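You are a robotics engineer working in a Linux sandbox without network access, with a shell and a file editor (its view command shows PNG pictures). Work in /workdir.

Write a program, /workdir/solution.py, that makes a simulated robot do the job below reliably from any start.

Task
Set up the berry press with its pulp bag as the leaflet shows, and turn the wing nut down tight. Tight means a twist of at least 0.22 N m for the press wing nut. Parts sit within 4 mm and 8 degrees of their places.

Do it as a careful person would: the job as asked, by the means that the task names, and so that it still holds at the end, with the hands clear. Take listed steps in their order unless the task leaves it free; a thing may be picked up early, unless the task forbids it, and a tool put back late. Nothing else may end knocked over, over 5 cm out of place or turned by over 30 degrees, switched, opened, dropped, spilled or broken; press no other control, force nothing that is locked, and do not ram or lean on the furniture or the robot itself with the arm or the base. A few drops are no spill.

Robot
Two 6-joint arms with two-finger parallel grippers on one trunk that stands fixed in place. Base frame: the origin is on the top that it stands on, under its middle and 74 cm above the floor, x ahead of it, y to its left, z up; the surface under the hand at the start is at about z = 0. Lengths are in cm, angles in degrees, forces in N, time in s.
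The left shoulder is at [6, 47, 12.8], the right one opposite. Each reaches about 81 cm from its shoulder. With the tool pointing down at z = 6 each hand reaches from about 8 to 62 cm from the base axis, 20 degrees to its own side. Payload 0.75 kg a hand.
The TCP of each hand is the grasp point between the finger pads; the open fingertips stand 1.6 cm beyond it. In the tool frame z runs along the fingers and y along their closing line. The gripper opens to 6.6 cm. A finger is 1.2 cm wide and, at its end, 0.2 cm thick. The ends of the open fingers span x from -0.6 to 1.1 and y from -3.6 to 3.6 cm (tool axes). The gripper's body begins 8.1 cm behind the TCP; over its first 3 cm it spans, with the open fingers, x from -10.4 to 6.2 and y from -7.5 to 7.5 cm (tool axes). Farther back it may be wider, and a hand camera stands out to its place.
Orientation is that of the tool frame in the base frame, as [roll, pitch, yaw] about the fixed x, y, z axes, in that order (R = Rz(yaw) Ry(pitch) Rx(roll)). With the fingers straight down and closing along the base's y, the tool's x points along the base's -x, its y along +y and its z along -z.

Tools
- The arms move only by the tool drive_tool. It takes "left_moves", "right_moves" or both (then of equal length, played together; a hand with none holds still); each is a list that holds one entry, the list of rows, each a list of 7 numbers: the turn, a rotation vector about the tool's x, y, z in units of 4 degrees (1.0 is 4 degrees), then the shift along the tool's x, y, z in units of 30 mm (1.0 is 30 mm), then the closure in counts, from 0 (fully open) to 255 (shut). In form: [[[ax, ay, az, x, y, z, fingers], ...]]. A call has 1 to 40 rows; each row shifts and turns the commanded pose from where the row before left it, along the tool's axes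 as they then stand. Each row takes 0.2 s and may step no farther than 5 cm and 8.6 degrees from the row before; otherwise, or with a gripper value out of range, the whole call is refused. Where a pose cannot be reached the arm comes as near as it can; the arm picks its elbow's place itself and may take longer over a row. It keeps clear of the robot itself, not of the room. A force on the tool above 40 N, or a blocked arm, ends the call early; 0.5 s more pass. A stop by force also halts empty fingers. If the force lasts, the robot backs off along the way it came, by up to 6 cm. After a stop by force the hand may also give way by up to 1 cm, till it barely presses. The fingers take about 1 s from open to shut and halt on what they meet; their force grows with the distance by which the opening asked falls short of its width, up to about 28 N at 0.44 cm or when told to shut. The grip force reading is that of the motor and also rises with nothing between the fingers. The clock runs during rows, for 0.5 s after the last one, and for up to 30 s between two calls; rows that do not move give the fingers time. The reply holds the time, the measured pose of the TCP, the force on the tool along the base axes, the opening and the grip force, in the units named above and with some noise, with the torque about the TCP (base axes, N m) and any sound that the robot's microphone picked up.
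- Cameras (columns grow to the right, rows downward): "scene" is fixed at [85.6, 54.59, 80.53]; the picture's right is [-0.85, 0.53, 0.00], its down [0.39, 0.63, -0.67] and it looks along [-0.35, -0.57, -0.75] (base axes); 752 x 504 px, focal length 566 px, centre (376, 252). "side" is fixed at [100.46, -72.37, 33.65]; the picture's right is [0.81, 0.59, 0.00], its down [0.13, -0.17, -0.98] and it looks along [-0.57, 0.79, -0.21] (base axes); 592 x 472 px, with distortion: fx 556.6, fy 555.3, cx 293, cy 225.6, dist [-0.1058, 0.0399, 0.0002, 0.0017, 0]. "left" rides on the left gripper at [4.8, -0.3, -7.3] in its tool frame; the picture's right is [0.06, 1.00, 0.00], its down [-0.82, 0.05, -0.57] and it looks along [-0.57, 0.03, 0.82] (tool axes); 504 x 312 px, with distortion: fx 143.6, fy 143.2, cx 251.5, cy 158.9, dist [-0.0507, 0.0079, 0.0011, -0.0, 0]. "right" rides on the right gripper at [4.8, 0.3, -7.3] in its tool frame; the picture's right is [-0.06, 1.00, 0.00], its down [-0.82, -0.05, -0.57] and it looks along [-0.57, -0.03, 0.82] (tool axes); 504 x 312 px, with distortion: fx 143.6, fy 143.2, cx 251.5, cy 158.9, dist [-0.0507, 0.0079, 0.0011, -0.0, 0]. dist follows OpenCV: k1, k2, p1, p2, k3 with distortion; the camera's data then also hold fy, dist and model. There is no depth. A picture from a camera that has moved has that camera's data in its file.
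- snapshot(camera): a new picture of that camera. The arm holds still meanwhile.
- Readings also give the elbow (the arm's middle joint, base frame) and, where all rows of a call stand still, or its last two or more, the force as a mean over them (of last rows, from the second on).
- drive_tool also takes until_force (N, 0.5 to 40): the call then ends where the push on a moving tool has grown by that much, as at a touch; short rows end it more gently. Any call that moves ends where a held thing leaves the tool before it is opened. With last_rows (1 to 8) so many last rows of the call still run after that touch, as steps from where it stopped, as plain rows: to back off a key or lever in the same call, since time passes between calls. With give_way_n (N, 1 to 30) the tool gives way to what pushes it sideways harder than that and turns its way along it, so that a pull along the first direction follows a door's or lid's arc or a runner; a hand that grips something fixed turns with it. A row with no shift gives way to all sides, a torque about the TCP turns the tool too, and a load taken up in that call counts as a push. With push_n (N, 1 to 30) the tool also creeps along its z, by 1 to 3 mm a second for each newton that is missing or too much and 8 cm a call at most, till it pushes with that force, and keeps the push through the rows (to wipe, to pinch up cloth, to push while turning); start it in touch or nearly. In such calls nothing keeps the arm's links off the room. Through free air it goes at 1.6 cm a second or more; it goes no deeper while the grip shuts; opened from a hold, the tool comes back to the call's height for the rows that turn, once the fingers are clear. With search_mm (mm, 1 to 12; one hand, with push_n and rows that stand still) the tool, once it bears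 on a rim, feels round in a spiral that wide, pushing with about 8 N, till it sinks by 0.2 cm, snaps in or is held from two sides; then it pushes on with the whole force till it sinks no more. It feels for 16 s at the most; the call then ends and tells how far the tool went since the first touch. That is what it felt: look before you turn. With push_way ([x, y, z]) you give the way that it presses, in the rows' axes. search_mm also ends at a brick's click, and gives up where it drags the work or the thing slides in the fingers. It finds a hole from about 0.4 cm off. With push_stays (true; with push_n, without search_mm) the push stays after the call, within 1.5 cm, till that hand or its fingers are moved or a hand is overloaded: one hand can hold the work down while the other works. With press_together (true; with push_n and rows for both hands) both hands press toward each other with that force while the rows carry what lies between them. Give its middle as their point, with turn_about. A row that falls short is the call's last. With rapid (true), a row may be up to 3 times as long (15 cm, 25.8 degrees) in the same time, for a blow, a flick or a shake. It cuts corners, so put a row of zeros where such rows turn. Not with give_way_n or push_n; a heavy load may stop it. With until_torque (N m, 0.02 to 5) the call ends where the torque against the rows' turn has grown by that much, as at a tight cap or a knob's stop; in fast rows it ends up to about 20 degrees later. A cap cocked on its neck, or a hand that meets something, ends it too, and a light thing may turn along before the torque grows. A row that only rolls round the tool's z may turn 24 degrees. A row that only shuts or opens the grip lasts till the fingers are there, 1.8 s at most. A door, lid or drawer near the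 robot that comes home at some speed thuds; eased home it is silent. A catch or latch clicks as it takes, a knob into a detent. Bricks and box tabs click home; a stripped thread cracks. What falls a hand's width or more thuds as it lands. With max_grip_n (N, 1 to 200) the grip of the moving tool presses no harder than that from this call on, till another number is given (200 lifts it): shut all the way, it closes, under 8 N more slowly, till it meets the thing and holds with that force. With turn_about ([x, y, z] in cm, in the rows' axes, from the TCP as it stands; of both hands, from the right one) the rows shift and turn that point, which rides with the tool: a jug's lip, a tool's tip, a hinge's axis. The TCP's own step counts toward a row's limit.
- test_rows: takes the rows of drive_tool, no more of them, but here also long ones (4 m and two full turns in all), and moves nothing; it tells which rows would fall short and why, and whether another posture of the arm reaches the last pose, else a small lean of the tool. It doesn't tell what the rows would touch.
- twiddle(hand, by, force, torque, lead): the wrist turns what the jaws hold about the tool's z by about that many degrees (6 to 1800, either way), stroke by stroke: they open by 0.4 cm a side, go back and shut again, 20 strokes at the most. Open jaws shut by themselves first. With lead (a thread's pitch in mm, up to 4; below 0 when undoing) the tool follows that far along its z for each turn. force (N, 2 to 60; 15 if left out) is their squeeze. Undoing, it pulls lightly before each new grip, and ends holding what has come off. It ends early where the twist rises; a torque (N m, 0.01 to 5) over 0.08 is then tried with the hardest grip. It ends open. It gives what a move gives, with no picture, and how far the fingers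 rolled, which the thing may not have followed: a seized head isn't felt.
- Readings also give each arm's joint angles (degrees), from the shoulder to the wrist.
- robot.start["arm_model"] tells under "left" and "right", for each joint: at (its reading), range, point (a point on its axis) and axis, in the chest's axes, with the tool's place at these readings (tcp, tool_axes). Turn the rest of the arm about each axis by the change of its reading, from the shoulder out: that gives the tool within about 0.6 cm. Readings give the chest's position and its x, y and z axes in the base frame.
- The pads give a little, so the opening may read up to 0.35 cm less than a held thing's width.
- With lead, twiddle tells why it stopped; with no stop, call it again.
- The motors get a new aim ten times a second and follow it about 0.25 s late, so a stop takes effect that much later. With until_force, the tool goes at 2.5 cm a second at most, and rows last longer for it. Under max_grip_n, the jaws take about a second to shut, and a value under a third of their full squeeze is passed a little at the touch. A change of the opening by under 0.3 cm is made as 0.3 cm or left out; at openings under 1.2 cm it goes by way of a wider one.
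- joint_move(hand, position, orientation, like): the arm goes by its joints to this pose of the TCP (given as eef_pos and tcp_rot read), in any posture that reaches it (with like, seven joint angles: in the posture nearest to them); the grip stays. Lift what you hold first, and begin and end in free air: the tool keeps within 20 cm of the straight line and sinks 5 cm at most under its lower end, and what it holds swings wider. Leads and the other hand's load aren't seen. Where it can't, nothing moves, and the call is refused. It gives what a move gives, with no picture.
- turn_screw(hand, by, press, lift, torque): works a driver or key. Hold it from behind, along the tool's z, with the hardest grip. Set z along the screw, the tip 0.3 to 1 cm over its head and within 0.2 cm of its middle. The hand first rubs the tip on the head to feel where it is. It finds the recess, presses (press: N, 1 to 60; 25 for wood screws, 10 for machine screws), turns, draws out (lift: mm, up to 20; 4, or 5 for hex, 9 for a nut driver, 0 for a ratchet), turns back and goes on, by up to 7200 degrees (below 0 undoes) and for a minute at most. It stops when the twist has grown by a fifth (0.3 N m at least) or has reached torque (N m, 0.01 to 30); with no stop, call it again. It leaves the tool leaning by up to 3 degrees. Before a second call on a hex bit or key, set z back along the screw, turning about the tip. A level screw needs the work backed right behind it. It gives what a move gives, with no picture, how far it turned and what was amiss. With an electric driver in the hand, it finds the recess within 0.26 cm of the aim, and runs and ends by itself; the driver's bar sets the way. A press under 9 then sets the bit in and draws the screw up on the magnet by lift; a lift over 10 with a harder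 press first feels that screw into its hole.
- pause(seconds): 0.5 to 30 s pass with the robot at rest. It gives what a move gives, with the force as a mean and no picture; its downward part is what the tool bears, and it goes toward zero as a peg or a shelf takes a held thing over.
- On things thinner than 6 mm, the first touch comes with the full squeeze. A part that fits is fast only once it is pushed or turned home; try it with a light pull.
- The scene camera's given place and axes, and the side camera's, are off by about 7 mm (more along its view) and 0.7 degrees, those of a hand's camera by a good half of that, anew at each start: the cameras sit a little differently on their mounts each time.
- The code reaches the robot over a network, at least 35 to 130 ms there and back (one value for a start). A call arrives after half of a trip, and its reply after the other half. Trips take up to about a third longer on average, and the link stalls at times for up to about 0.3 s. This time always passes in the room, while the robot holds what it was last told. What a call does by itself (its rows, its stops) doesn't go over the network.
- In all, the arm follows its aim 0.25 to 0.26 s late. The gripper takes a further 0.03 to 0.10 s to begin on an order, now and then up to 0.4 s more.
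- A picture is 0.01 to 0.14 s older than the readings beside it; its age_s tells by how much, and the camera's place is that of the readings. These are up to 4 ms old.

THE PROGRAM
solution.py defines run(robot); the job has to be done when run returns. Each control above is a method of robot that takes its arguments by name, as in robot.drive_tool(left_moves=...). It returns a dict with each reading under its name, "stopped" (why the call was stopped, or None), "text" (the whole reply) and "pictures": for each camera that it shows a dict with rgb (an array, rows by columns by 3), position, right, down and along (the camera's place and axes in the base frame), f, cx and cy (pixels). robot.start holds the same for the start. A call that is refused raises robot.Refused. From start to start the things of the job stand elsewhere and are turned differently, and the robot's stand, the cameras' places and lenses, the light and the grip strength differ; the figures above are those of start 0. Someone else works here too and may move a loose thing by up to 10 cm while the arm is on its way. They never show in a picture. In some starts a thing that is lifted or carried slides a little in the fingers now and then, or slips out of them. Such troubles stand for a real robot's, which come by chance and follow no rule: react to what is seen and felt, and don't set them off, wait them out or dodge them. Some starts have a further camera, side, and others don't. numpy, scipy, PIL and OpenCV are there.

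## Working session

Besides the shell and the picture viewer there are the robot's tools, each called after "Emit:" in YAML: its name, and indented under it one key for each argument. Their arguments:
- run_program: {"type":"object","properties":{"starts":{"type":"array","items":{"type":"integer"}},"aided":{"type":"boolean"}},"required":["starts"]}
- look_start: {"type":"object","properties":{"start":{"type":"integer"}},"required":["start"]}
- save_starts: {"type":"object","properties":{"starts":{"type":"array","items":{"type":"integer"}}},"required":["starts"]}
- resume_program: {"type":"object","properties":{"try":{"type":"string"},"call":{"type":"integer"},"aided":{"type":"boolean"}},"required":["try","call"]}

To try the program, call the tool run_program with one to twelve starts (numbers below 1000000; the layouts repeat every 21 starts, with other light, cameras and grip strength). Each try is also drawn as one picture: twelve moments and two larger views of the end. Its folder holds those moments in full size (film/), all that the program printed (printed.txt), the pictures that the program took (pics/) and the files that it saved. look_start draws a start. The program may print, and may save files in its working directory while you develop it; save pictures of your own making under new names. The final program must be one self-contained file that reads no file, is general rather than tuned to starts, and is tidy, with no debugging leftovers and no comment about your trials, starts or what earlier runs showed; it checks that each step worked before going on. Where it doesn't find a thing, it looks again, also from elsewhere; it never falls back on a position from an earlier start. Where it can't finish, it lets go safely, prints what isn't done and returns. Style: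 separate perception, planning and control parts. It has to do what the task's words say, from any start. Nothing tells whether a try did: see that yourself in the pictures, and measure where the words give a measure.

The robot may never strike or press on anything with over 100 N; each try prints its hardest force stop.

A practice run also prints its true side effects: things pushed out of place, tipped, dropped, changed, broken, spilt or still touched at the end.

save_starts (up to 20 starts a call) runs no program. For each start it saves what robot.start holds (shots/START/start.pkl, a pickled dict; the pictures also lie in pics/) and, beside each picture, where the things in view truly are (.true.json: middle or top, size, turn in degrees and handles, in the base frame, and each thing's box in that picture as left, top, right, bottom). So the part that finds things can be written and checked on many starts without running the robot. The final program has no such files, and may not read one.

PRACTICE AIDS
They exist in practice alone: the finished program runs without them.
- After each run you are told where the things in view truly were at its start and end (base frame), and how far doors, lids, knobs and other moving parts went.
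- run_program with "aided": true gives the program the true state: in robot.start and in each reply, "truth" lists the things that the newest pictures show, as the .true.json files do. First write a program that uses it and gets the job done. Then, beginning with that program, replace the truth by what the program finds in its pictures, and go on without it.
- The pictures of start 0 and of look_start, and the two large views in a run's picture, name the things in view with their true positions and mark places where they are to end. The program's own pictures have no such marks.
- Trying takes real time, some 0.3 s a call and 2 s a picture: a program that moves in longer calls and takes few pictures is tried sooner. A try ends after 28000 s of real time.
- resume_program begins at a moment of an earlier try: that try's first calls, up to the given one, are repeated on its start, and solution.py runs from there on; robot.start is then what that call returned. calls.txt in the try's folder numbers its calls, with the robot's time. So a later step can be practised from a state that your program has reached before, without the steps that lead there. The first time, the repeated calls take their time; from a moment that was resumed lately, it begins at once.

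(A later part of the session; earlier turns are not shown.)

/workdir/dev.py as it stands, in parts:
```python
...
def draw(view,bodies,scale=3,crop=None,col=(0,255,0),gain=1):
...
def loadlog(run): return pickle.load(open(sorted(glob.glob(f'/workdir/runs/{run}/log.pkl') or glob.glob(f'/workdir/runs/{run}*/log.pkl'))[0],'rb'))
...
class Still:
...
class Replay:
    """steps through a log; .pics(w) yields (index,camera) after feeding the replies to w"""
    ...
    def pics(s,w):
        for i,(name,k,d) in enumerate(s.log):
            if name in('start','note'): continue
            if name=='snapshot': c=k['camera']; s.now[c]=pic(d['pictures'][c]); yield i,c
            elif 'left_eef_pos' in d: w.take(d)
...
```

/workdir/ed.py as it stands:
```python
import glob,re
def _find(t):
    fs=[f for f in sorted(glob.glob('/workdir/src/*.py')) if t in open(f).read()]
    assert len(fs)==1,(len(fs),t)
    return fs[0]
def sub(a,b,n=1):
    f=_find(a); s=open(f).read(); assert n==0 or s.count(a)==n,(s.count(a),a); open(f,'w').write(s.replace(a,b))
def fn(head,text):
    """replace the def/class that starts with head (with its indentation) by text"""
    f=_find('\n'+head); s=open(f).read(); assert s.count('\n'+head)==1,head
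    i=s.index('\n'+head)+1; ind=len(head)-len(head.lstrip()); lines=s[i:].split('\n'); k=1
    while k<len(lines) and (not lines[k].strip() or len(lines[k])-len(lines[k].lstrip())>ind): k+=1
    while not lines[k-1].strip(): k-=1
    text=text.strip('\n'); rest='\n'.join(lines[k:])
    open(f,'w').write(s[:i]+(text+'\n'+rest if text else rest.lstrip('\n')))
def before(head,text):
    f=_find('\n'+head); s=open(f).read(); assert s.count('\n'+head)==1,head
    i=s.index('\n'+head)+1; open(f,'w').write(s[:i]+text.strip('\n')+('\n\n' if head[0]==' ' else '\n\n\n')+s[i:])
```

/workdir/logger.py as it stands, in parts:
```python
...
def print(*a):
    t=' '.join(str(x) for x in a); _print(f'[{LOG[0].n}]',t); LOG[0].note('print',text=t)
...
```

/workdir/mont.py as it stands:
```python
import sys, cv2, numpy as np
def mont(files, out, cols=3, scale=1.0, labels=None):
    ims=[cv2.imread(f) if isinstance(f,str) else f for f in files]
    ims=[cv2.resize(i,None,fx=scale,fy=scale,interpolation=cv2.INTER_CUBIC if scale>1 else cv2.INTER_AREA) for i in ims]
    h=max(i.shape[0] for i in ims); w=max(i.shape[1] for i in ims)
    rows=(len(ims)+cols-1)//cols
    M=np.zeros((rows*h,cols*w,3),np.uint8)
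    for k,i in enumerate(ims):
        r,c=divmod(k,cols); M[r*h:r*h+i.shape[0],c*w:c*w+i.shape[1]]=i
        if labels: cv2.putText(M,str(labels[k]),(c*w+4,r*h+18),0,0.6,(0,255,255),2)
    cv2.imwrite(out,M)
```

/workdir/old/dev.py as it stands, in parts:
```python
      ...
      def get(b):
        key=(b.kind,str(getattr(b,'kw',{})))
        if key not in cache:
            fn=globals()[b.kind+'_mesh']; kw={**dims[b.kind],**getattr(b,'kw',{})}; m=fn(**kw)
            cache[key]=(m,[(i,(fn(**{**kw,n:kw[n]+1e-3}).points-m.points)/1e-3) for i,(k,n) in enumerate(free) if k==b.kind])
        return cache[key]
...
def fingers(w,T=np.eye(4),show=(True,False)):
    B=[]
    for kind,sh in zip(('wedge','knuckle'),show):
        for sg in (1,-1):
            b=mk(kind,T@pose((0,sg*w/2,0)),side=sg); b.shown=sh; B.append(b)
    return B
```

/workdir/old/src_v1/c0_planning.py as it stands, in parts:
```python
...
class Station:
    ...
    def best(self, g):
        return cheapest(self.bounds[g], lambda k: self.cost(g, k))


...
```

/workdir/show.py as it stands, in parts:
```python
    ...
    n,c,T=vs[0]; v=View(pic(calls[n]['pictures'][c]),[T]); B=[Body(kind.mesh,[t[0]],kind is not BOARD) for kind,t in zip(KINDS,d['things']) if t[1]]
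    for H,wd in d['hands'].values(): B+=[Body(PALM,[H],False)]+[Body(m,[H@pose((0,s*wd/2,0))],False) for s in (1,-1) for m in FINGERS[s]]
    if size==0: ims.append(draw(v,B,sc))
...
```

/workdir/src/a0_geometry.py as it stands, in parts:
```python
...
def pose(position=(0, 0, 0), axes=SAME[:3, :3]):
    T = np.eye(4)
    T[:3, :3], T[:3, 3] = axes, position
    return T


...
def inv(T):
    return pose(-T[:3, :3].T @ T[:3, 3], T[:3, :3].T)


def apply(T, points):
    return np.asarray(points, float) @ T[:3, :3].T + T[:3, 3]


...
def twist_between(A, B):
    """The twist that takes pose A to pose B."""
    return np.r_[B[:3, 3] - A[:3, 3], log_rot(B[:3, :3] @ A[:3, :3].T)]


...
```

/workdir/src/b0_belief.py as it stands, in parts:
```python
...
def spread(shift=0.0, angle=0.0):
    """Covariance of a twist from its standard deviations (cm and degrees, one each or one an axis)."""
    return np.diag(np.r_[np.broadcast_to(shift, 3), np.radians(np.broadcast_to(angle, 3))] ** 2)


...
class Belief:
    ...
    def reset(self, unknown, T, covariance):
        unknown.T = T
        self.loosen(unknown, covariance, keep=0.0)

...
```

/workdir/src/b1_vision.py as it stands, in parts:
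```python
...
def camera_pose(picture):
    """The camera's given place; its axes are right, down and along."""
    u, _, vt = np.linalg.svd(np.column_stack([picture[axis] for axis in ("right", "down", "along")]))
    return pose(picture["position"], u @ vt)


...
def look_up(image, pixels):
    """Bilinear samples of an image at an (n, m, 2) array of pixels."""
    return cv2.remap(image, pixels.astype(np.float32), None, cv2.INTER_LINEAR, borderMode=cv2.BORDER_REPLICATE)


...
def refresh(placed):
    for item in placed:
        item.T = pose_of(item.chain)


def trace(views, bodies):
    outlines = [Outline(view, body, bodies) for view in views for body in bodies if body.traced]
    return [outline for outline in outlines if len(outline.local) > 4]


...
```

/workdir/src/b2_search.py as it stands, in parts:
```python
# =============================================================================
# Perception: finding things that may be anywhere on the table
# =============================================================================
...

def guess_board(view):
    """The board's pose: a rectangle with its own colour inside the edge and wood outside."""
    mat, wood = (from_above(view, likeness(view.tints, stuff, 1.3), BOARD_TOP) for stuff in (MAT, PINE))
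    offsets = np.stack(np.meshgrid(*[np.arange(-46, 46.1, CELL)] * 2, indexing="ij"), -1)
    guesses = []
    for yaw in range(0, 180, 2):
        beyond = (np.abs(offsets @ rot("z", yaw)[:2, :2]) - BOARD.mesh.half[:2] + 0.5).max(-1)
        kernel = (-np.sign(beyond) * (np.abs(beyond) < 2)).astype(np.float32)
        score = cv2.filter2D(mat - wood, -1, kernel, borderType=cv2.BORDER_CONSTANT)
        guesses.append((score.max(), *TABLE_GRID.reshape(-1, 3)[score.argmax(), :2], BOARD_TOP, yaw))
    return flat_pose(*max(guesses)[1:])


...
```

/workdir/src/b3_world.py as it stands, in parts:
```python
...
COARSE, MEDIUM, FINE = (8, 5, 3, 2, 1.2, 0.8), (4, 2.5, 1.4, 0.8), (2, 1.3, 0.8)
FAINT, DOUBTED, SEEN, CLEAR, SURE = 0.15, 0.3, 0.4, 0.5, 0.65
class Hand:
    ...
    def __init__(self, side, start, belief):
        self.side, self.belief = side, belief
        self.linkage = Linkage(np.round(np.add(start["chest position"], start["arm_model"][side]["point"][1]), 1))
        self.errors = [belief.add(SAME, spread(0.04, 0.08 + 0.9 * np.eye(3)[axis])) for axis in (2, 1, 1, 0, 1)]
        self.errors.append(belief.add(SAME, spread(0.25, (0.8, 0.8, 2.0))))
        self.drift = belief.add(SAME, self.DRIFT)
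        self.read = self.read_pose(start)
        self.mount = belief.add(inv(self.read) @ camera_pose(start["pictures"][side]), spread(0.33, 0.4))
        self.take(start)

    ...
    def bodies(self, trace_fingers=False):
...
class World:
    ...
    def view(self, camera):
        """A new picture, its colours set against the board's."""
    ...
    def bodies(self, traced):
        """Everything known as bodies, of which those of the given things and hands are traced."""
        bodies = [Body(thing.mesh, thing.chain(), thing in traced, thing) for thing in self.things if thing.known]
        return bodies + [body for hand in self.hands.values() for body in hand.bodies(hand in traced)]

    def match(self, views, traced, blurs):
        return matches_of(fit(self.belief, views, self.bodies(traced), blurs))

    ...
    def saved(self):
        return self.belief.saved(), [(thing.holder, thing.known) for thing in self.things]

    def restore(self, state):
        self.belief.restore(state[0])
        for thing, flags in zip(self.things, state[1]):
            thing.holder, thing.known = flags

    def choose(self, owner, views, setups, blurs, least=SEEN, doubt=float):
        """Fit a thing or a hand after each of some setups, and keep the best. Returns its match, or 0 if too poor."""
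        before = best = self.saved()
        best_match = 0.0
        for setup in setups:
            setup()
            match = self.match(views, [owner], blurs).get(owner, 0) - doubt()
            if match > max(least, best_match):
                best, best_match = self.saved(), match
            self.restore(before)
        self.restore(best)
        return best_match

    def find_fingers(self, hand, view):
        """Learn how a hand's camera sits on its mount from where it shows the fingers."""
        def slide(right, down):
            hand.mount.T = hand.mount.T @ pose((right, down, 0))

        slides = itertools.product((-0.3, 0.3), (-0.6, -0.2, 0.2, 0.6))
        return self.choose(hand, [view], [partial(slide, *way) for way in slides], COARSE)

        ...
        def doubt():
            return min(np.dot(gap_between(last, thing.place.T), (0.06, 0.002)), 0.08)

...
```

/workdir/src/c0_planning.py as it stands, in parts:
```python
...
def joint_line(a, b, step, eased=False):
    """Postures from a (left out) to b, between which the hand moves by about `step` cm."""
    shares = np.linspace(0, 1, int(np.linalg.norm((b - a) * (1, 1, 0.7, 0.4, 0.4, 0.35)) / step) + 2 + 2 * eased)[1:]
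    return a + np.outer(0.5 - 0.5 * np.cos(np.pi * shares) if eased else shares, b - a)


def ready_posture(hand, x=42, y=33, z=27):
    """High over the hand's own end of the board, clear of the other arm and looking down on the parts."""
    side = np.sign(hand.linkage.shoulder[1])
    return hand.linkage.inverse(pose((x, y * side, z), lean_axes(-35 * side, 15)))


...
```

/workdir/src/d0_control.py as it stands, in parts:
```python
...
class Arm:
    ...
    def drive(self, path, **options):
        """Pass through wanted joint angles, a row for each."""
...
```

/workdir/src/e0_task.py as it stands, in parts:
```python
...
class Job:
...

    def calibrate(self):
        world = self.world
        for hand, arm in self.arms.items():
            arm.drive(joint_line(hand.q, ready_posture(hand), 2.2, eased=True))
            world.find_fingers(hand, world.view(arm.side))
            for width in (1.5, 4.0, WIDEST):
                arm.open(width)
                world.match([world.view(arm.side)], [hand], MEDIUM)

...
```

View /workdir/tmp/a.png

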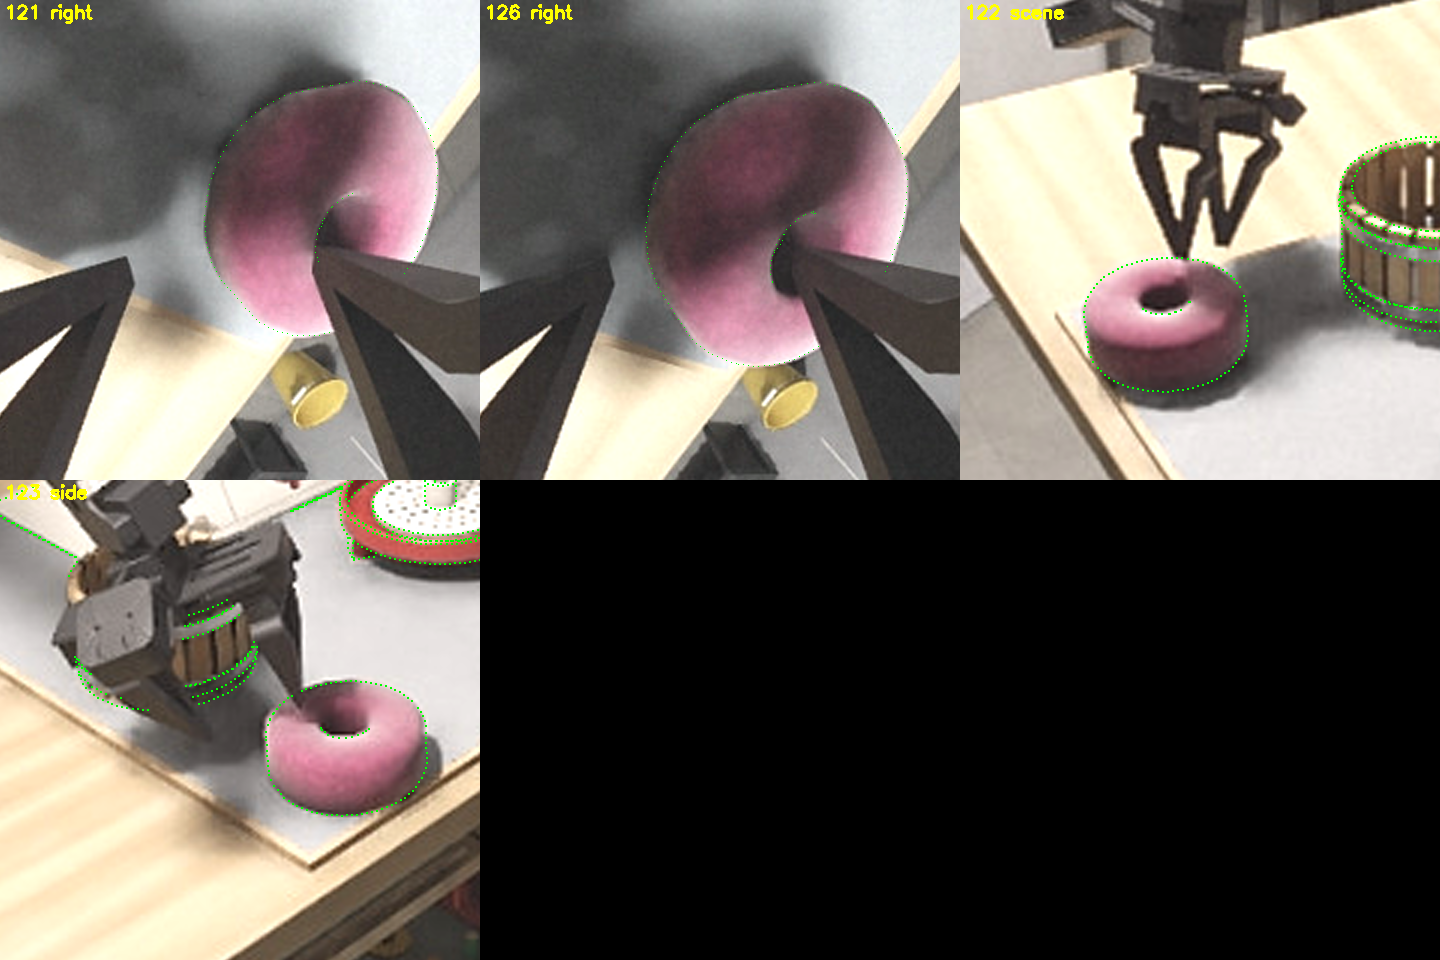

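```bash
cd /workdir && export OMP_NUM_THREADS=1 OPENBLAS_NUM_THREADS=1 && sed -i 's/Body(m,\[H@pose((0,s\*wd\/2,0))\],False) for s in (1,-1) for m in FINGERS\[s\]\]/Body(m,[H@pose((0,s*wd\/2,0))],m is FINGERS[s][0]) for s in (1,-1) for m in FINGERS[s]]/' show.py && python show.py 034_start12 123:h,120:sc,120:si 2.2 240; cat > t9.py <<'E'
from dev import *
for run in sorted(glob.glob('runs/03[24]*')):
    L=loadlog(os.path.basename(run)); s=L[0][2]; o=''
    d=[d for name,k,d in L if k=='look' and len(d['views'])>=3 and d['views'][-1][1]=='right' and d['views'][-2][1]=='left' and d['n']>100][0]
    for n,c,T in d['views'][-2:]:
        R=pose(s[c+'_eef_pos'],Rotation.from_euler('xyz',s[c+'_tcp_rot'],degrees=True).as_matrix()); M0=inv(R)@camera_pose(s['pictures'][c]); M=inv(d['hands'][c][0])@T
        t=twist_between(M0,M); o+=f' {c} {t[:3]} {np.degrees(t[3:])}'
    print(run[5:],o)
E
python t9.py
```

```text
032_start10  left [-0.41  0.27  0.33] [-0.14  0.03 -0.23] right [-0.13 -0.15  0.24] [ 0.02 -0.21  0.18]
032_start11  left [-0.6  -0.17 -0.34] [-0.06 -0.16 -0.18] right [-0.41 -0.04 -0.13] [ 0.15  0.17 -0.11]
032_start13  left [ 0.39  0.02 -0.38] [-0.28 -0.11 -0.13] right [-0.23 -0.15 -0.16] [ 0.47  0.1  -0.24]
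032_start2  left [-0.77  0.16  0.15] [-0.25  0.81  0.26] right [ 0.2  -0.35 -0.32] [0.48 0.34 0.03]
032_start5  left [ 0.86 -0.36 -0.15] [-0.26 -0.4  -0.03] right [-0.45  0.18  0.38] [0.15 0.17 0.01]
032_start9  left [ 0.37 -0.03  0.01] [-0.51 -0.58 -0.36] right [0.5  0.09 0.1 ] [-0.   -0.52  0.01]
034_start1  left [ 0.5   0.15 -0.7 ] [-0.04 -0.37 -0.24] right [-0.49 -0.11  0.38] [-0.1  -0.3   0.03]
034_start12  left [ 0.33  0.16 -0.04] [-0.39  0.07  0.01] right [-0.48  0.5   0.86] [-0.24  0.36  0.12]
034_start14  left [-0.36 -0.29 -0.17] [-0.61 -0.17  0.11] right [ 0.23 -0.18 -0.1 ] [ 0.04 -0.17  0.52]
034_start15  left [-0.13 -0.16  0.17] [-0.61  0.01  0.2 ] right [-0.19 -0.07  0.21] [ 0.14 -0.25  0.13]
034_start16  left [-1.33 -0.11  0.9 ] [-0.61  0.27 -0.18] right [-0.14  0.03  0.08] [ 0.49 -0.21 -0.22]
034_start17  left [-0.42 -0.23  0.01] [-0.26  0.33 -0.24] right [0.26 0.28 0.01] [ 0.09 -0.49 -0.58]
```

View /workdir/tmp/a.png

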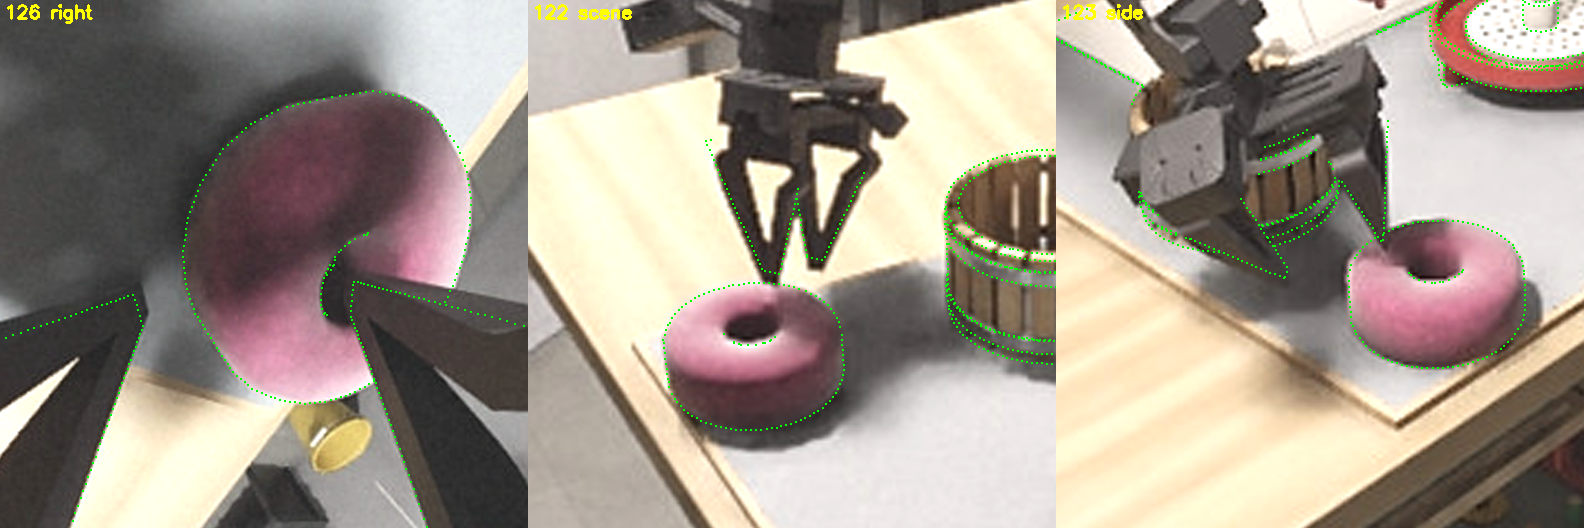

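```bash
cd /workdir && export OMP_NUM_THREADS=1 OPENBLAS_NUM_THREADS=1 && cat > t9.py <<'E'
"""t9.py run:side ... : replay the finger calibration"""
from dev import *
ims=[];labels=[]
for a in sys.argv[1:]:
    run,side=a.split(':'); r=Replay(run); w=World(r); k=0
    for i,c in r.pics(w):
        if c=='scene': break
        if c!=side: continue
        h=w.hands[c]; v=w.view(c)
        if k==0: M0=h.mount.T; m=w.find_fingers(h,v)
        else: m=w.match([v],[h],MEDIUM)[h]
        print(a,k,round(m,2),twist_between(M0,h.mount.T)[:3]); refresh([v])
        if k in(0,1): ims.append(draw(v,h.bodies(True),2,(52,92,400,220),gain=1.5)); labels.append(f'{a} {k}')
        k+=1
mont(ims,'tmp/a.png',2,1.0,labels)
E
python t9.py 034_start12:right 034_start16:left
```

```text
034_start12:right 0 0.51 [-0.5   0.49  0.65]
034_start12:right 1 0.33 [-0.5   0.52  0.61]
034_start12:right 2 0.42 [-0.52  0.52  0.61]
034_start12:right 3 0.49 [-0.52  0.52  0.62]
034_start16:left 0 0.0 [0. 0. 0.]
034_start16:left 1 0.14 [-0.43 -0.14  0.13]
034_start16:left 2 0.11 [-1.12 -0.05  1.84]
034_start16:left 3 0.42 [-1.13 -0.1   1.85]
```

View /workdir/tmp/a.png

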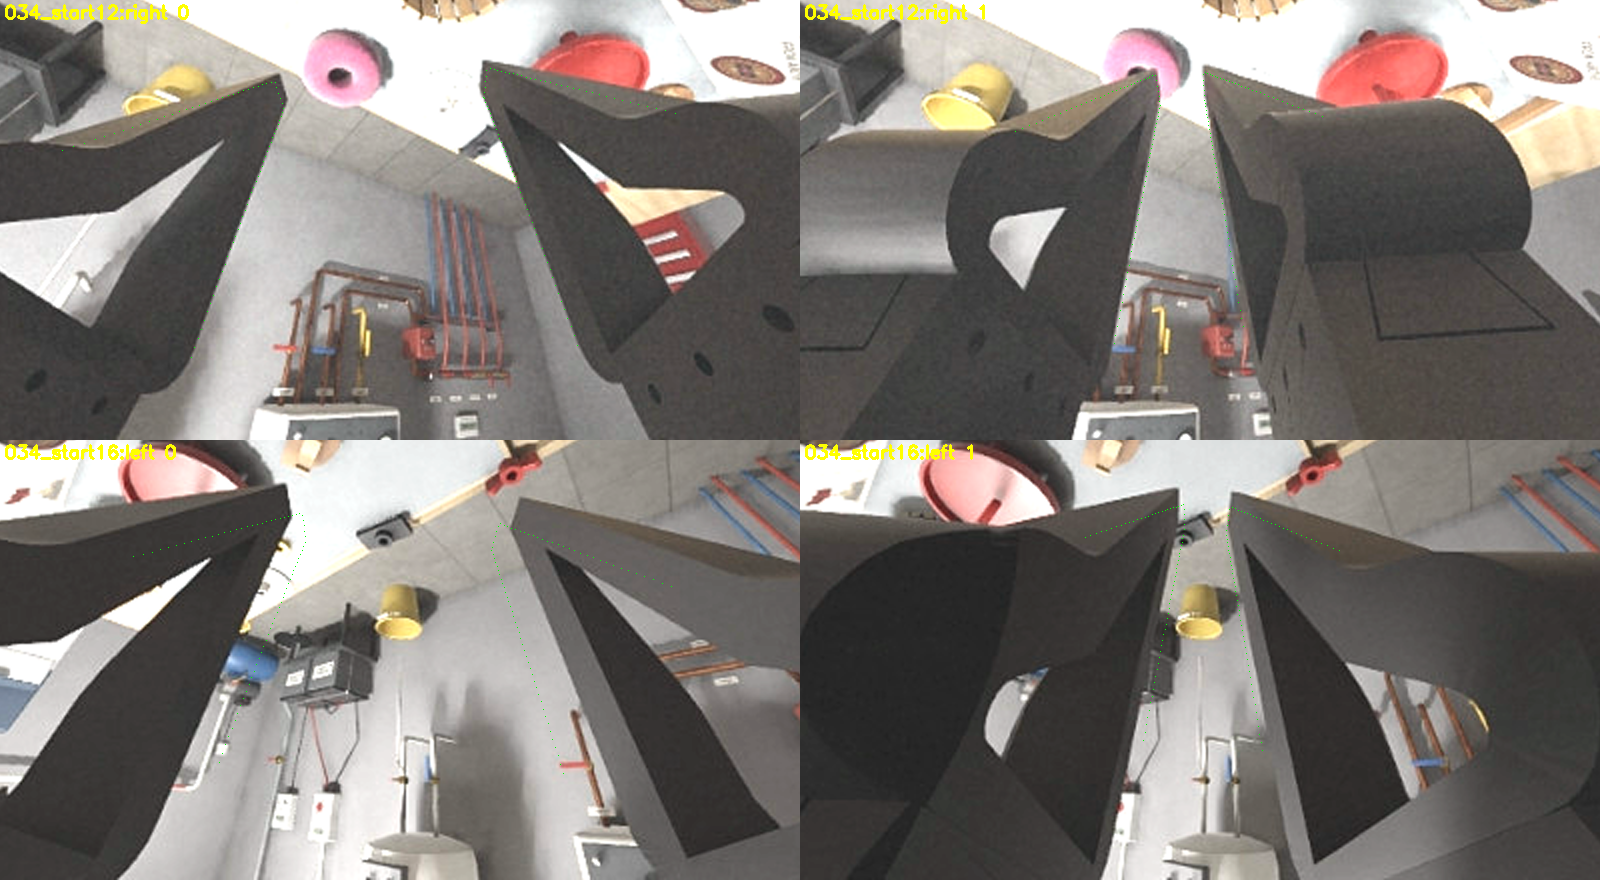

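```bash
cd /workdir && export OMP_NUM_THREADS=1 OPENBLAS_NUM_THREADS=1 && cat > t11.py <<'E'
"""t11.py starts: which grid of seeds finds the fingers"""
from dev import *
out=[]
for n in eval(sys.argv[1]):
    if isinstance(n,int): w=World(Still(n)); todo=[(w,s) for s in w.hands]
    for side in ('left','right'):
        if isinstance(n,int): w=World(Still(n))
        else:
            r=Replay(n); w=World(r)
            for i,c in r.pics(w):
                if c==side: break
        h=w.hands[side]; w.belief.reset(h.mount,h.mount.T,spread(.5,.4)); v=w.view(side); M0=h.mount.T; st=w.saved(); res={}; t0=time.time()
        for s in itertools.product((-.6,0,.6),(-.8,-.4,0,.4,.8),(-1.2,0,1.2)):
            h.mount.T=M0@pose(s); m=w.match([v],[h],COARSE).get(h,0); res[s]=(m,(inv(M0)@h.mount.T)[:3,3]); w.restore(st)
        m,t=max(res.values(),key=lambda x:x[0]); good=[s for s in res if np.linalg.norm(res[s][1]-t)<.15]; second=max([x[0] for x in res.values() if np.linalg.norm(x[1]-t)>.3]+[0])
        out.append(t); print(n,side[0],round(m,2),t,len(good),round(second,2),'|',end='' if side=='left' else '\n',flush=True)
print(np.mean(out,0),np.std(out,0),time.time()-t0)
E
python t11.py "range(0,20)" > tmp/a.txt & python t11.py "list(range(20,40))+['034_start12','034_start16']" > tmp/b.txt; wait; cat tmp/a.txt tmp/b.txt
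```

```text
0 l 0.55 [-0.02  0.34 -0.28] 6 0.44 |0 r 0.62 [-0.08 -0.27  0.19] 31 0.42 |
1 l 0.46 [ 0.22  0.05 -0.88] 13 0.43 |1 r 0.39 [-0.07 -0.42  2.52] 1 0.33 |
2 l 0.43 [0.11 0.51 0.58] 22 0.38 |2 r 0.59 [-0.39  0.03 -0.37] 13 0.42 |
3 l 0.53 [ 0.04 -0.12  0.  ] 7 0.41 |3 r 0.49 [ 0.01 -0.19  0.95] 36 0.27 |
4 l 0.55 [ 0.04  0.18 -0.37] 36 0.45 |4 r 0.57 [-0.34 -0.23  0.42] 19 0.44 |
5 l 0.54 [-0.28 -0.59 -0.66] 23 0.39 |5 r 0.45 [0.19 0.12 0.6 ] 10 0.35 |
6 l 0.55 [ 0.65 -0.21 -0.74] 19 0.45 |6 r 0.5 [-0.25  0.22 -0.44] 9 0.43 |
7 l 0.38 [0.06 0.5  0.85] 9 0.31 |7 r 0.63 [0.05 0.3  0.21] 22 0.49 |
8 l 0.57 [ 0.05  0.46 -0.12] 27 0.46 |8 r 0.57 [-0.21 -0.1   0.61] 11 0.45 |
9 l 0.49 [ 0.05 -0.25 -0.24] 25 0.39 |9 r 0.57 [ 0.04 -0.4  -0.27] 22 0.45 |
10 l 0.42 [0.26 0.15 0.53] 4 0.33 |10 r 0.44 [-0.13  0.37 -0.1 ] 8 0.39 |
11 l 0.46 [-0.17  0.7   0.03] 8 0.41 |11 r 0.46 [-0.    0.4   0.15] 22 0.38 |
12 l 0.42 [ 0.21 -0.22 -0.26] 6 0.38 |12 r 0.47 [0.53 0.42 0.42] 6 0.4 |
13 l 0.47 [ 0.08 -0.09 -0.56] 6 0.39 |13 r 0.49 [-0.13  0.25  0.04] 25 0.38 |
14 l 0.44 [-0.29  0.37  0.1 ] 25 0.29 |14 r 0.45 [-0.24 -0.13 -0.15] 23 0.36 |
15 l 0.47 [-0.15 -0.    0.22] 27 0.43 |15 r 0.5 [-0.05  0.41 -0.06] 7 0.42 |
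16 l 0.54 [-0.17  0.55  1.51] 10 0.46 |16 r 0.37 [0.01 0.09 0.12] 1 0.31 |
17 l 0.51 [-0.22  0.31  0.24] 17 0.44 |17 r 0.51 [ 0.28 -0.25 -0.05] 31 0.36 |
18 l 0.52 [-0.5   0.07  0.22] 25 0.34 |18 r 0.38 [ 0.23 -0.01 -0.14] 21 0.36 |
19 l 0.46 [0.08 0.16 0.44] 9 0.43 |19 r 0.41 [ 0.23 -0.02  0.43] 8 0.39 |
[-0.01  0.09  0.14] [0.23 0.3  0.61] 1.1134767532348633
20 l 0.33 [-0.18 -0.41 -0.64] 1 0.33 |20 r 0.5 [-0.15  0.07  0.61] 22 0.4 |
21 l 0.53 [-0.03 -0.01  0.07] 25 0.42 |21 r 0.65 [ 0.22  0.02 -0.76] 15 0.48 |
22 l 0.51 [-0.23 -0.17 -0.15] 28 0.41 |22 r 0.37 [-0.25 -0.35  1.42] 16 0.36 |
23 l 0.45 [ 0.17 -0.31  0.28] 17 0.37 |23 r 0.47 [-0.02 -0.08 -0.39] 27 0.37 |
24 l 0.51 [-0.23 -0.06 -0.4 ] 17 0.41 |24 r 0.46 [ 0.37 -0.03  0.45] 12 0.37 |
25 l 0.58 [ 0.46 -0.06 -0.02] 26 0.44 |25 r 0.49 [-0.09  0.05  0.28] 27 0.38 |
26 l 0.44 [-0.4   0.39  0.1 ] 1 0.37 |26 r 0.39 [-0.24 -0.09  1.72] 2 0.39 |
27 l 0.6 [ 0.    0.19 -0.35] 30 0.46 |27 r 0.47 [-0.    0.19 -0.53] 17 0.4 |
28 l 0.51 [0.19 0.18 0.65] 24 0.4 |28 r 0.55 [ 0.39  0.28 -0.42] 26 0.44 |
29 l 0.64 [ 0.33 -0.15 -0.45] 32 0.52 |29 r 0.57 [ 0.06 -0.05 -0.08] 11 0.45 |
30 l 0.4 [ 0.28 -0.11  0.44] 19 0.34 |30 r 0.54 [ 0.01 -0.09 -0.21] 33 0.4 |
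31 l 0.51 [ 0.06 -0.24 -0.59] 13 0.46 |31 r 0.39 [ 0.53 -0.23 -0.1 ] 19 0.34 |
32 l 0.51 [-0.35 -0.16 -0.01] 5 0.43 |32 r 0.36 [ 0.2  -0.33  0.76] 10 0.36 |
33 l 0.59 [ 0.14  0.15 -0.53] 34 0.43 |33 r 0.55 [0.04 0.42 0.09] 13 0.42 |
34 l 0.36 [-0.36 -0.07 -0.31] 18 0.34 |34 r 0.55 [ 0.13  0.21 -0.73] 20 0.47 |
35 l 0.43 [ 0.35 -0.02 -0.73] 29 0.42 |35 r 0.38 [0.19 0.13 0.09] 17 0.33 |
36 l 0.46 [-0.05  0.24 -0.88] 29 0.4 |36 r 0.51 [-0.19 -0.53  0.42] 19 0.4 |
37 l 0.45 [-0.02  0.04 -0.5 ] 17 0.35 |37 r 0.48 [-0.23  0.1  -0.46] 9 0.39 |
38 l 0.43 [-0.04  0.25 -0.12] 2 0.39 |38 r 0.59 [ 0.34 -0.28  0.67] 11 0.45 |
39 l 0.59 [ 0.21  0.03 -0.79] 12 0.47 |39 r 0.48 [ 0.07  0.03 -0.46] 8 0.44 |
034_start12 l 0.53 [ 0.21 -0.22 -0.24] 16 0.43 |034_start12 r 0.61 [0.53 0.42 0.43] 1 0.52 |
034_start16 l 0.3 [-0.45 -0.01  2.77] 5 0.26 |034_start16 r 0.46 [0.02 0.07 0.16] 9 0.38 |
[ 0.05 -0.01  0.01] [0.25 0.22 0.7 ] 1.1475820541381836
```

```bash
cd /workdir && export OMP_NUM_THREADS=1 OPENBLAS_NUM_THREADS=1 && cat > t11.py <<'E'
"""t11.py starts: silhouette search for the fingers"""
from dev import *
def guess_shift(view,outlines,gap=2):
    points=np.vstack([apply(o.body.T,o.local) for o in outlines]); outward=np.vstack([o.outward for o in outlines])
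    shifts=np.mgrid[-1:1.01:.1,-1.2:1.21:.1,-2.4:2.41:.15].reshape(3,-1).T
    pixels=view.pixels(points-(shifts@view.T[:3,:3].T)[:,None]); light=view.tints[...,0]
    c=np.tanh(2*(look_up(light,pixels+gap*outward)-look_up(light,pixels-gap*outward))).mean(1)
    k=c.argmax(); far=np.linalg.norm((shifts-shifts[k])*(1,1,.5),axis=1)>.35
    return shifts[k],c[k],c[far].max()
def go(w,h,v):
    M0=h.mount.T; st=w.saved(); refresh([v]); s,c,c2=guess_shift(v,trace([v],h.bodies(True))); h.mount.T=M0@pose(s)
    m=w.match([v],[h],FINE).get(h,0); t=(inv(M0)@h.mount.T)[:3,3]; w.restore(st); return f'{s} {c:.2f}/{c2:.2f} > {t} {m:.2f}'
for n in eval(sys.argv[1]):
    for side in ('left','right'):
        if isinstance(n,int):
            w=World(Still(n)); print(n,side[0],go(w,w.hands[side],w.view(side)),end=' | ' if side=='left' else '\n')
        else:
            r=Replay(n); w=World(r); h=w.hands[side]; a=go(w,h,w.view(side)); first=r.now[side]['rgb']
            for i,c in r.pics(w):
                if c==side: break
            b=go(w,h,w.view(side)); r.now[side]['rgb']=np.maximum(first,r.now[side]['rgb']); print(n[9:],side[0],a,'|',b,'|',go(w,h,w.view(side)))
E
time python t11.py "[os.path.basename(r) for r in sorted(glob.glob('runs/03[24]*'))]" | tr -s ' '
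```

```text
10 l [0.3 0.1 0.6] 0.73/0.55 > [0.26 0.14 0.54] 0.37 | [0.3 0.1 0.6] 0.80/0.63 > [0.26 0.14 0.54] 0.61 | [0.3 0.1 0.6] 0.90/0.69 > [0.26 0.14 0.54] 0.56
10 r [-0.2 0.3 0. ] 0.71/0.57 > [-0.13 0.35 -0.06] 0.43 | [-0.2 0.4 -0.15] 0.73/0.58 > [-0.16 0.36 -0.07] 0.49 | [-0.2 0.4 -0.15] 0.84/0.67 > [-0.14 0.36 -0.07] 0.47
11 l [-0.2 0.7 0. ] 0.76/0.59 > [-0.18 0.69 0.06] 0.45 | [-0.2 0.7 0. ] 0.78/0.68 > [-0.19 0.68 0.06] 0.60 | [-0.2 0.7 0. ] 0.86/0.74 > [-0.18 0.69 0.06] 0.62
11 r [0. 0.3 0.3] 0.75/0.58 > [0. 0.39 0.16] 0.45 | [0. 0.3 0.3] 0.76/0.61 > [-0.03 0.4 0.16] 0.50 | [0. 0.3 0.3] 0.87/0.73 > [-0. 0.4 0.15] 0.48
13 l [ 0.1 -0.1 -0.6] 0.80/0.71 > [ 0.08 -0.1 -0.56] 0.45 | [ 0.1 -0.1 -0.45] 0.85/0.73 > [ 0.06 -0.09 -0.55] 0.67 | [ 0.1 -0.1 -0.45] 0.92/0.79 > [ 0.07 -0.1 -0.54] 0.63
13 r [-0.2 0.2 0.15] 0.82/0.62 > [-0.15 0.26 0.02] 0.44 | [-0.2 0.2 0.15] 0.79/0.60 > [-0.15 0.28 0.01] 0.52 | [-0.2 0.2 0.15] 0.90/0.73 > [-0.15 0.27 0.01] 0.45
2 l [0.1 0.4 0.6] 0.79/0.62 > [0.12 0.52 0.55] 0.39 | [0.1 0.4 0.6] 0.74/0.67 > [0.11 0.51 0.58] 0.58 | [0.1 0.4 0.6] 0.85/0.74 > [0.1 0.51 0.58] 0.58
2 r [-0.4 -0.1 -0.15] 0.78/0.66 > [-0.38 0.01 -0.36] 0.58 | [-0.4 0. -0.45] 0.82/0.69 > [-0.4 0.03 -0.37] 0.53 | [-0.4 0. -0.45] 0.90/0.79 > [-0.4 0.02 -0.37] 0.56
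5 l [-0.3 -0.6 -0.6] 0.84/0.67 > [-0.29 -0.6 -0.64] 0.49 | [-0.3 -0.6 -0.6] 0.87/0.76 > [-0.29 -0.6 -0.66] 0.66 | [-0.3 -0.6 -0.6] 0.93/0.78 > [-0.29 -0.6 -0.65] 0.59
5 r [0.2 0.1 0.6] 0.75/0.59 > [0.19 0.13 0.59] 0.44 | [0.2 0.1 0.6] 0.74/0.56 > [0.19 0.13 0.57] 0.51 | [0.2 0.1 0.6] 0.88/0.60 > [0.2 0.13 0.58] 0.52
9 l [ 0.1 -0.3 -0.15] 0.82/0.71 > [ 0.06 -0.26 -0.2 ] 0.47 | [ 0.1 -0.2 -0.3] 0.84/0.67 > [ 0.05 -0.27 -0.23] 0.65 | [ 0.1 -0.2 -0.3] 0.92/0.74 > [ 0.05 -0.28 -0.23] 0.68
9 r [ 0. -0.4 -0.3] 0.71/0.58 > [ 0.04 -0.42 -0.22] 0.58 | [ 0.1 -0.4 -0.15] 0.79/0.63 > [ 0.06 -0.44 -0.21] 0.59 | [ 0.1 -0.4 -0.15] 0.88/0.71 > [ 0.06 -0.44 -0.21] 0.63
1 l [ 0.2 0. -0.75] 0.77/0.68 > [ 0.22 0.03 -0.85] 0.45 | [ 0.2 0. -0.75] 0.81/0.71 > [ 0.2 0.03 -0.87] 0.55 | [ 0.2 0. -0.75] 0.90/0.78 > [ 0.21 0.02 -0.85] 0.51
1 r [-0.1 0.2 0.6] 0.92/0.73 > [-0.08 0.2 0.59] 0.23 | [-0.1 0.2 0.6] 0.74/0.60 > [-0.08 0.21 0.57] 0.40 | [-0.1 0.2 0.6] 0.94/0.71 > [-0.08 0.21 0.58] 0.31
12 l [ 0.2 -0.3 -0.15] 0.82/0.67 > [ 0.2 -0.24 -0.23] 0.43 | [ 0.2 -0.2 -0.3] 0.80/0.71 > [ 0.2 -0.22 -0.25] 0.52 | [ 0.2 -0.2 -0.3] 0.89/0.77 > [ 0.22 -0.23 -0.26] 0.52
12 r [0.5 0.3 0.45] 0.67/0.56 > [0.53 0.42 0.41] 0.44 | [0.5 0.3 0.45] 0.75/0.62 > [0.53 0.41 0.43] 0.59 | [0.5 0.3 0.45] 0.82/0.64 > [0.54 0.41 0.43] 0.50
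14 l [-0.3 0.4 0.15] 0.79/0.62 > [-0.29 0.37 0.09] 0.42 | [-0.3 0.4 0. ] 0.79/0.70 > [-0.3 0.38 0.06] 0.54 | [-0.3 0.4 0. ] 0.89/0.78 > [-0.29 0.38 0.07] 0.57
14 r [-0.3 -0.1 -0.15] 0.74/0.61 > [-0.23 -0.11 -0.17] 0.43 | [-0.3 -0.1 -0.15] 0.77/0.61 > [-0.25 -0.1 -0.18] 0.44 | [-0.3 -0.1 -0.15] 0.84/0.65 > [-0.24 -0.11 -0.18] 0.33
15 l [-0.1 -0.1 0.45] 0.83/0.72 > [-0.15 -0.01 0.22] 0.42 | [-0.1 0. 0.3] 0.75/0.74 > [-0.15 0. 0.21] 0.60 | [-0.1 0. 0.3] 0.87/0.81 > [-0.15 0.01 0.2 ] 0.60
15 r [-0.1 0.4 0. ] 0.78/0.62 > [-0.06 0.41 -0.05] 0.47 | [-0.1 0.4 0. ] 0.80/0.62 > [-0.06 0.41 -0.05] 0.55 | [-0.1 0.4 0. ] 0.89/0.67 > [-0.06 0.41 -0.05] 0.55
16 l [-0.1 0.5 1.5] 0.78/0.57 > [-0.17 0.54 1.53] 0.49 | [-0.1 0.5 1.5] 0.78/0.58 > [-0.17 0.55 1.51] 0.22 | [-0.1 0.5 1.5] 0.86/0.63 > [-0.17 0.56 1.51] 0.62
16 r [0. 0. 0.3] 0.70/0.56 > [0.01 0.08 0.14] 0.35 | [0. 0.1 0.15] 0.76/0.57 > [0.02 0.08 0.14] 0.46 | [0. 0.1 0.15] 0.88/0.64 > [0.01 0.08 0.15] 0.44
17 l [-0.2 0.2 0.3] 0.77/0.64 > [-0.21 0.31 0.23] 0.44 | [-0.2 0.3 0.15] 0.81/0.66 > [-0.22 0.31 0.24] 0.61 | [-0.2 0.3 0.15] 0.92/0.72 > [-0.22 0.31 0.24] 0.57
17 r [ 0.3 -0.3 0. ] 0.70/0.56 > [ 0.29 -0.24 -0.06] 0.50 | [ 0.3 -0.2 -0.15] 0.72/0.57 > [ 0.34 -0.24 -0.13] 0.54 | [ 0.3 -0.2 -0.15] 0.85/0.72 > [ 0.29 -0.25 -0.07] 0.63
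real	0m22.119s
user	0m18.716s
sys	0m4.511s
```

```bash
cd /workdir && export OMP_NUM_THREADS=1 OPENBLAS_NUM_THREADS=1 && python t11.py "range(40)" | tr -s ' ' | grep -oE "[0-9]+ [lr] |0\.[0-9]+/0\.[0-9]+|\] 0\.[0-9]+( \||$)" | tr '\n' ' ' | tr -d ']|' | fold -w 200; echo; cat > tmp/e.py <<'E'
import sys; sys.path.insert(0,'/workdir')
from ed import *
sub("# Perception: finding things that may be anywhere on the table","# Perception: first guesses for things that may be anywhere")
before('def guess_board(','''
def guess_mount(view, outlines):
    """How far a hand's camera is shifted in its own axes: the fingers' outlines are darker inside than outside."""
    points, outward = np.vstack([apply(o.body.T, o.local) for o in outlines]), np.vstack([o.outward for o in outlines])
    shifts = np.mgrid[-1.2:1.21:0.1, -1.3:1.31:0.1, -3:3.01:0.15].reshape(3, -1).T
    pixels, light = view.pixels(points - (shifts @ view.T[:3, :3].T)[:, None]), view.tints[..., 0]
    contrast = look_up(light, pixels + 2 * outward) - look_up(light, pixels - 2 * outward)
    return shifts[np.tanh(2 * contrast).mean(1).argmax()]
''')
fn('    def find_fingers(','''
    def find_fingers(self, hand):
        """Learn how a hand's camera sits on its mount from where it shows the fingers."""
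        view = self.view(hand.side)
        hand.mount.T = hand.mount.T @ pose(guess_mount(view, trace([view], hand.bodies(True))))
        self.match([view], [hand], FINE)
''')
sub('spread(0.33, 0.4))','spread(0.5, 0.4))')
fn('    def calibrate(','''
    def calibrate(self):
        for hand, arm in self.arms.items():
            arm.drive(joint_line(hand.q, ready_posture(hand), 2.2, eased=True))
            self.world.find_fingers(hand)
''')
sub('''    def choose(self, owner, views, setups, blurs, least=SEEN, doubt=float):
        """Fit a thing or a hand after each of some setups, and keep the best. Returns its match, or 0 if too poor."""''','''    def choose(self, thing, views, setups, blurs, least=SEEN, doubt=float):
        """Fit a thing after each of some setups, and keep the best. Returns its match, or 0 if too poor."""''')
sub('self.match(views, [owner], blurs).get(owner, 0) - doubt()','self.match(views, [thing], blurs).get(thing, 0) - doubt()')
E
python tmp/e.py; grep -n "\.look(" src/* | head -20; python -c "print(25*27*41)"; python tl.py 034_start16 745 770 nut | grep -v " lag "; python tl.py 034_start1 1150 1180 plate | grep LOOK
```

```text
0 l  0.80/0.70  0.53  0 r  0.86/0.67  0.61 1 l  0.77/0.68  0.46  1 r  0.92/0.73  0.24 2 l  0.79/0.62  0.43  2 r  0.78/0.66  0.59 3 l  0.86/0.73  0.53  3 r  0.88/0.67  0.49 4 l  0.84/0.73  0.55  4 r  0
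.80/0.65  0.56 5 l  0.84/0.67  0.54  5 r  0.75/0.58  0.44 6 l  0.86/0.70  0.53  6 r  0.77/0.61  0.50 7 l  0.77/0.64  0.37  7 r  0.78/0.59  0.62 8 l  0.81/0.64  0.56  8 r  0.80/0.62  0.57 9 l  0.82/0.7
2  0.48  9 r  0.72/0.58  0.57 10 l  0.73/0.55  0.42  10 r  0.71/0.57  0.44 11 l  0.76/0.59  0.46  11 r  0.75/0.58  0.46 12 l  0.82/0.67  0.43  12 r  0.67/0.57  0.46 13 l  0.80/0.71  0.47  13 r  0.82/0
.62  0.49 14 l  0.79/0.62  0.43  14 r  0.74/0.61  0.45 15 l  0.83/0.72  0.47  15 r  0.78/0.62  0.50 16 l  0.78/0.57  0.54  16 r  0.70/0.56  0.37 17 l  0.77/0.64  0.51  17 r  0.70/0.56  0.50 18 l  0.86
/0.68  0.52  18 r  0.88/0.77  0.38 19 l  0.81/0.65  0.45  19 r  0.87/0.70  0.42 20 l  0.86/0.71  0.38  20 r  0.77/0.59  0.50 21 l  0.85/0.65  0.52  21 r  0.86/0.73  0.65 22 l  0.82/0.66  0.51  22 r  0
.91/0.78  0.29 23 l  0.80/0.62  0.44  23 r  0.89/0.72  0.47 24 l  0.87/0.76  0.51  24 r  0.71/0.51  0.45 25 l  0.84/0.64  0.58  25 r  0.70/0.54  0.48 26 l  0.80/0.72  0.47  26 r  0.91/0.72  0.38 27 l 
 0.83/0.71  0.59  27 r  0.79/0.66  0.46 28 l  0.75/0.58  0.50  28 r  0.78/0.62  0.55 29 l  0.91/0.73  0.64  29 r  0.78/0.66  0.57 30 l  0.68/0.59  0.39  30 r  0.69/0.58  0.54 31 l  0.73/0.63  0.51  31
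 r  0.90/0.70  0.39 32 l  0.77/0.60  0.52  32 r  0.90/0.72  0.35 33 l  0.78/0.64  0.58  33 r  0.72/0.59  0.54 34 l  0.79/0.69  0.36  34 r  0.88/0.73  0.55 35 l  0.78/0.61  0.42  35 r  0.67/0.58  0.37 
36 l  0.86/0.76  0.46  36 r  0.87/0.61  0.51 37 l  0.79/0.70  0.45  37 r  0.68/0.55  0.48 38 l  0.79/0.66  0.43  38 r  0.71/0.54  0.59 39 l  0.91/0.77  0.59  39 r  0.81/0.67  0.48 
src/e0_task.py:146:        self.look(arm)
src/e0_task.py:173:        self.look(arm)
src/e0_task.py:213:        self.look(arm)
src/e0_task.py:221:        self.look(arm)
27675
745 # survey
749 LOOK ['scene', 'side', 'left', 'right']  nut 0.76 [60.71 35.12  0.88] tilt 0.7 err [ 0.6  -0.59 -0.03 -0.78  0.67]
749 # grasp nut left cost 0.2 skew 0 base lean 27
754 LOOK ['left', 'scene', 'side']  nut 0.44 [60.55 35.24  0.87] tilt 10.0 err [ 0.47 -0.7  -0.06 -0.24 10.04]
754 #  find nut True was 0.44 moved 0.2 [ 33.1 -21.2  -0.2] tilt 3
754 # Setback: the nut isn't where it was
754 # recover
759 # survey
763 LOOK ['scene', 'side', 'left', 'right']  nut 0.73 [60.64 35.13  0.81] tilt 2.7 err [ 0.52 -0.63 -0.1  -0.57  2.67]
763 # grasp nut left cost 0.2 skew 0 base lean 27
768 LOOK ['left', 'scene', 'side']  nut 0.44 [60.57 35.27  0.85] tilt 11.6 err [ 0.49 -0.7  -0.09 -0.3  11.57]
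768 #  find nut True was 0.44 moved 0.2 [ 33.1 -21.3  -0.1] tilt 1
768 # Setback: the nut isn't where it was
768 # recover
1171 LOOK ['left', 'scene', 'side']  plate 0.5 [51.07  1.18  8.23] tilt 0.4 err [ 0.34 -0.11 -0.1  -0.6   0.38] plate 0.45 [51.4   1.59  8.26] tilt 0.4 err [ 0.52 -0.17 -0.05 -8.09  0.41]
1177 LOOK ['scene', 'side', 'left', 'right']  plate 0.54 [51.08  1.18  8.23] tilt 0.4 err [ 0.35 -0.11 -0.1  -0.55  0.41] plate 0.54 [51.4   1.59  8.26] tilt 0.4 err [ 0.53 -0.17 -0.05 -7.9   0.43]
```

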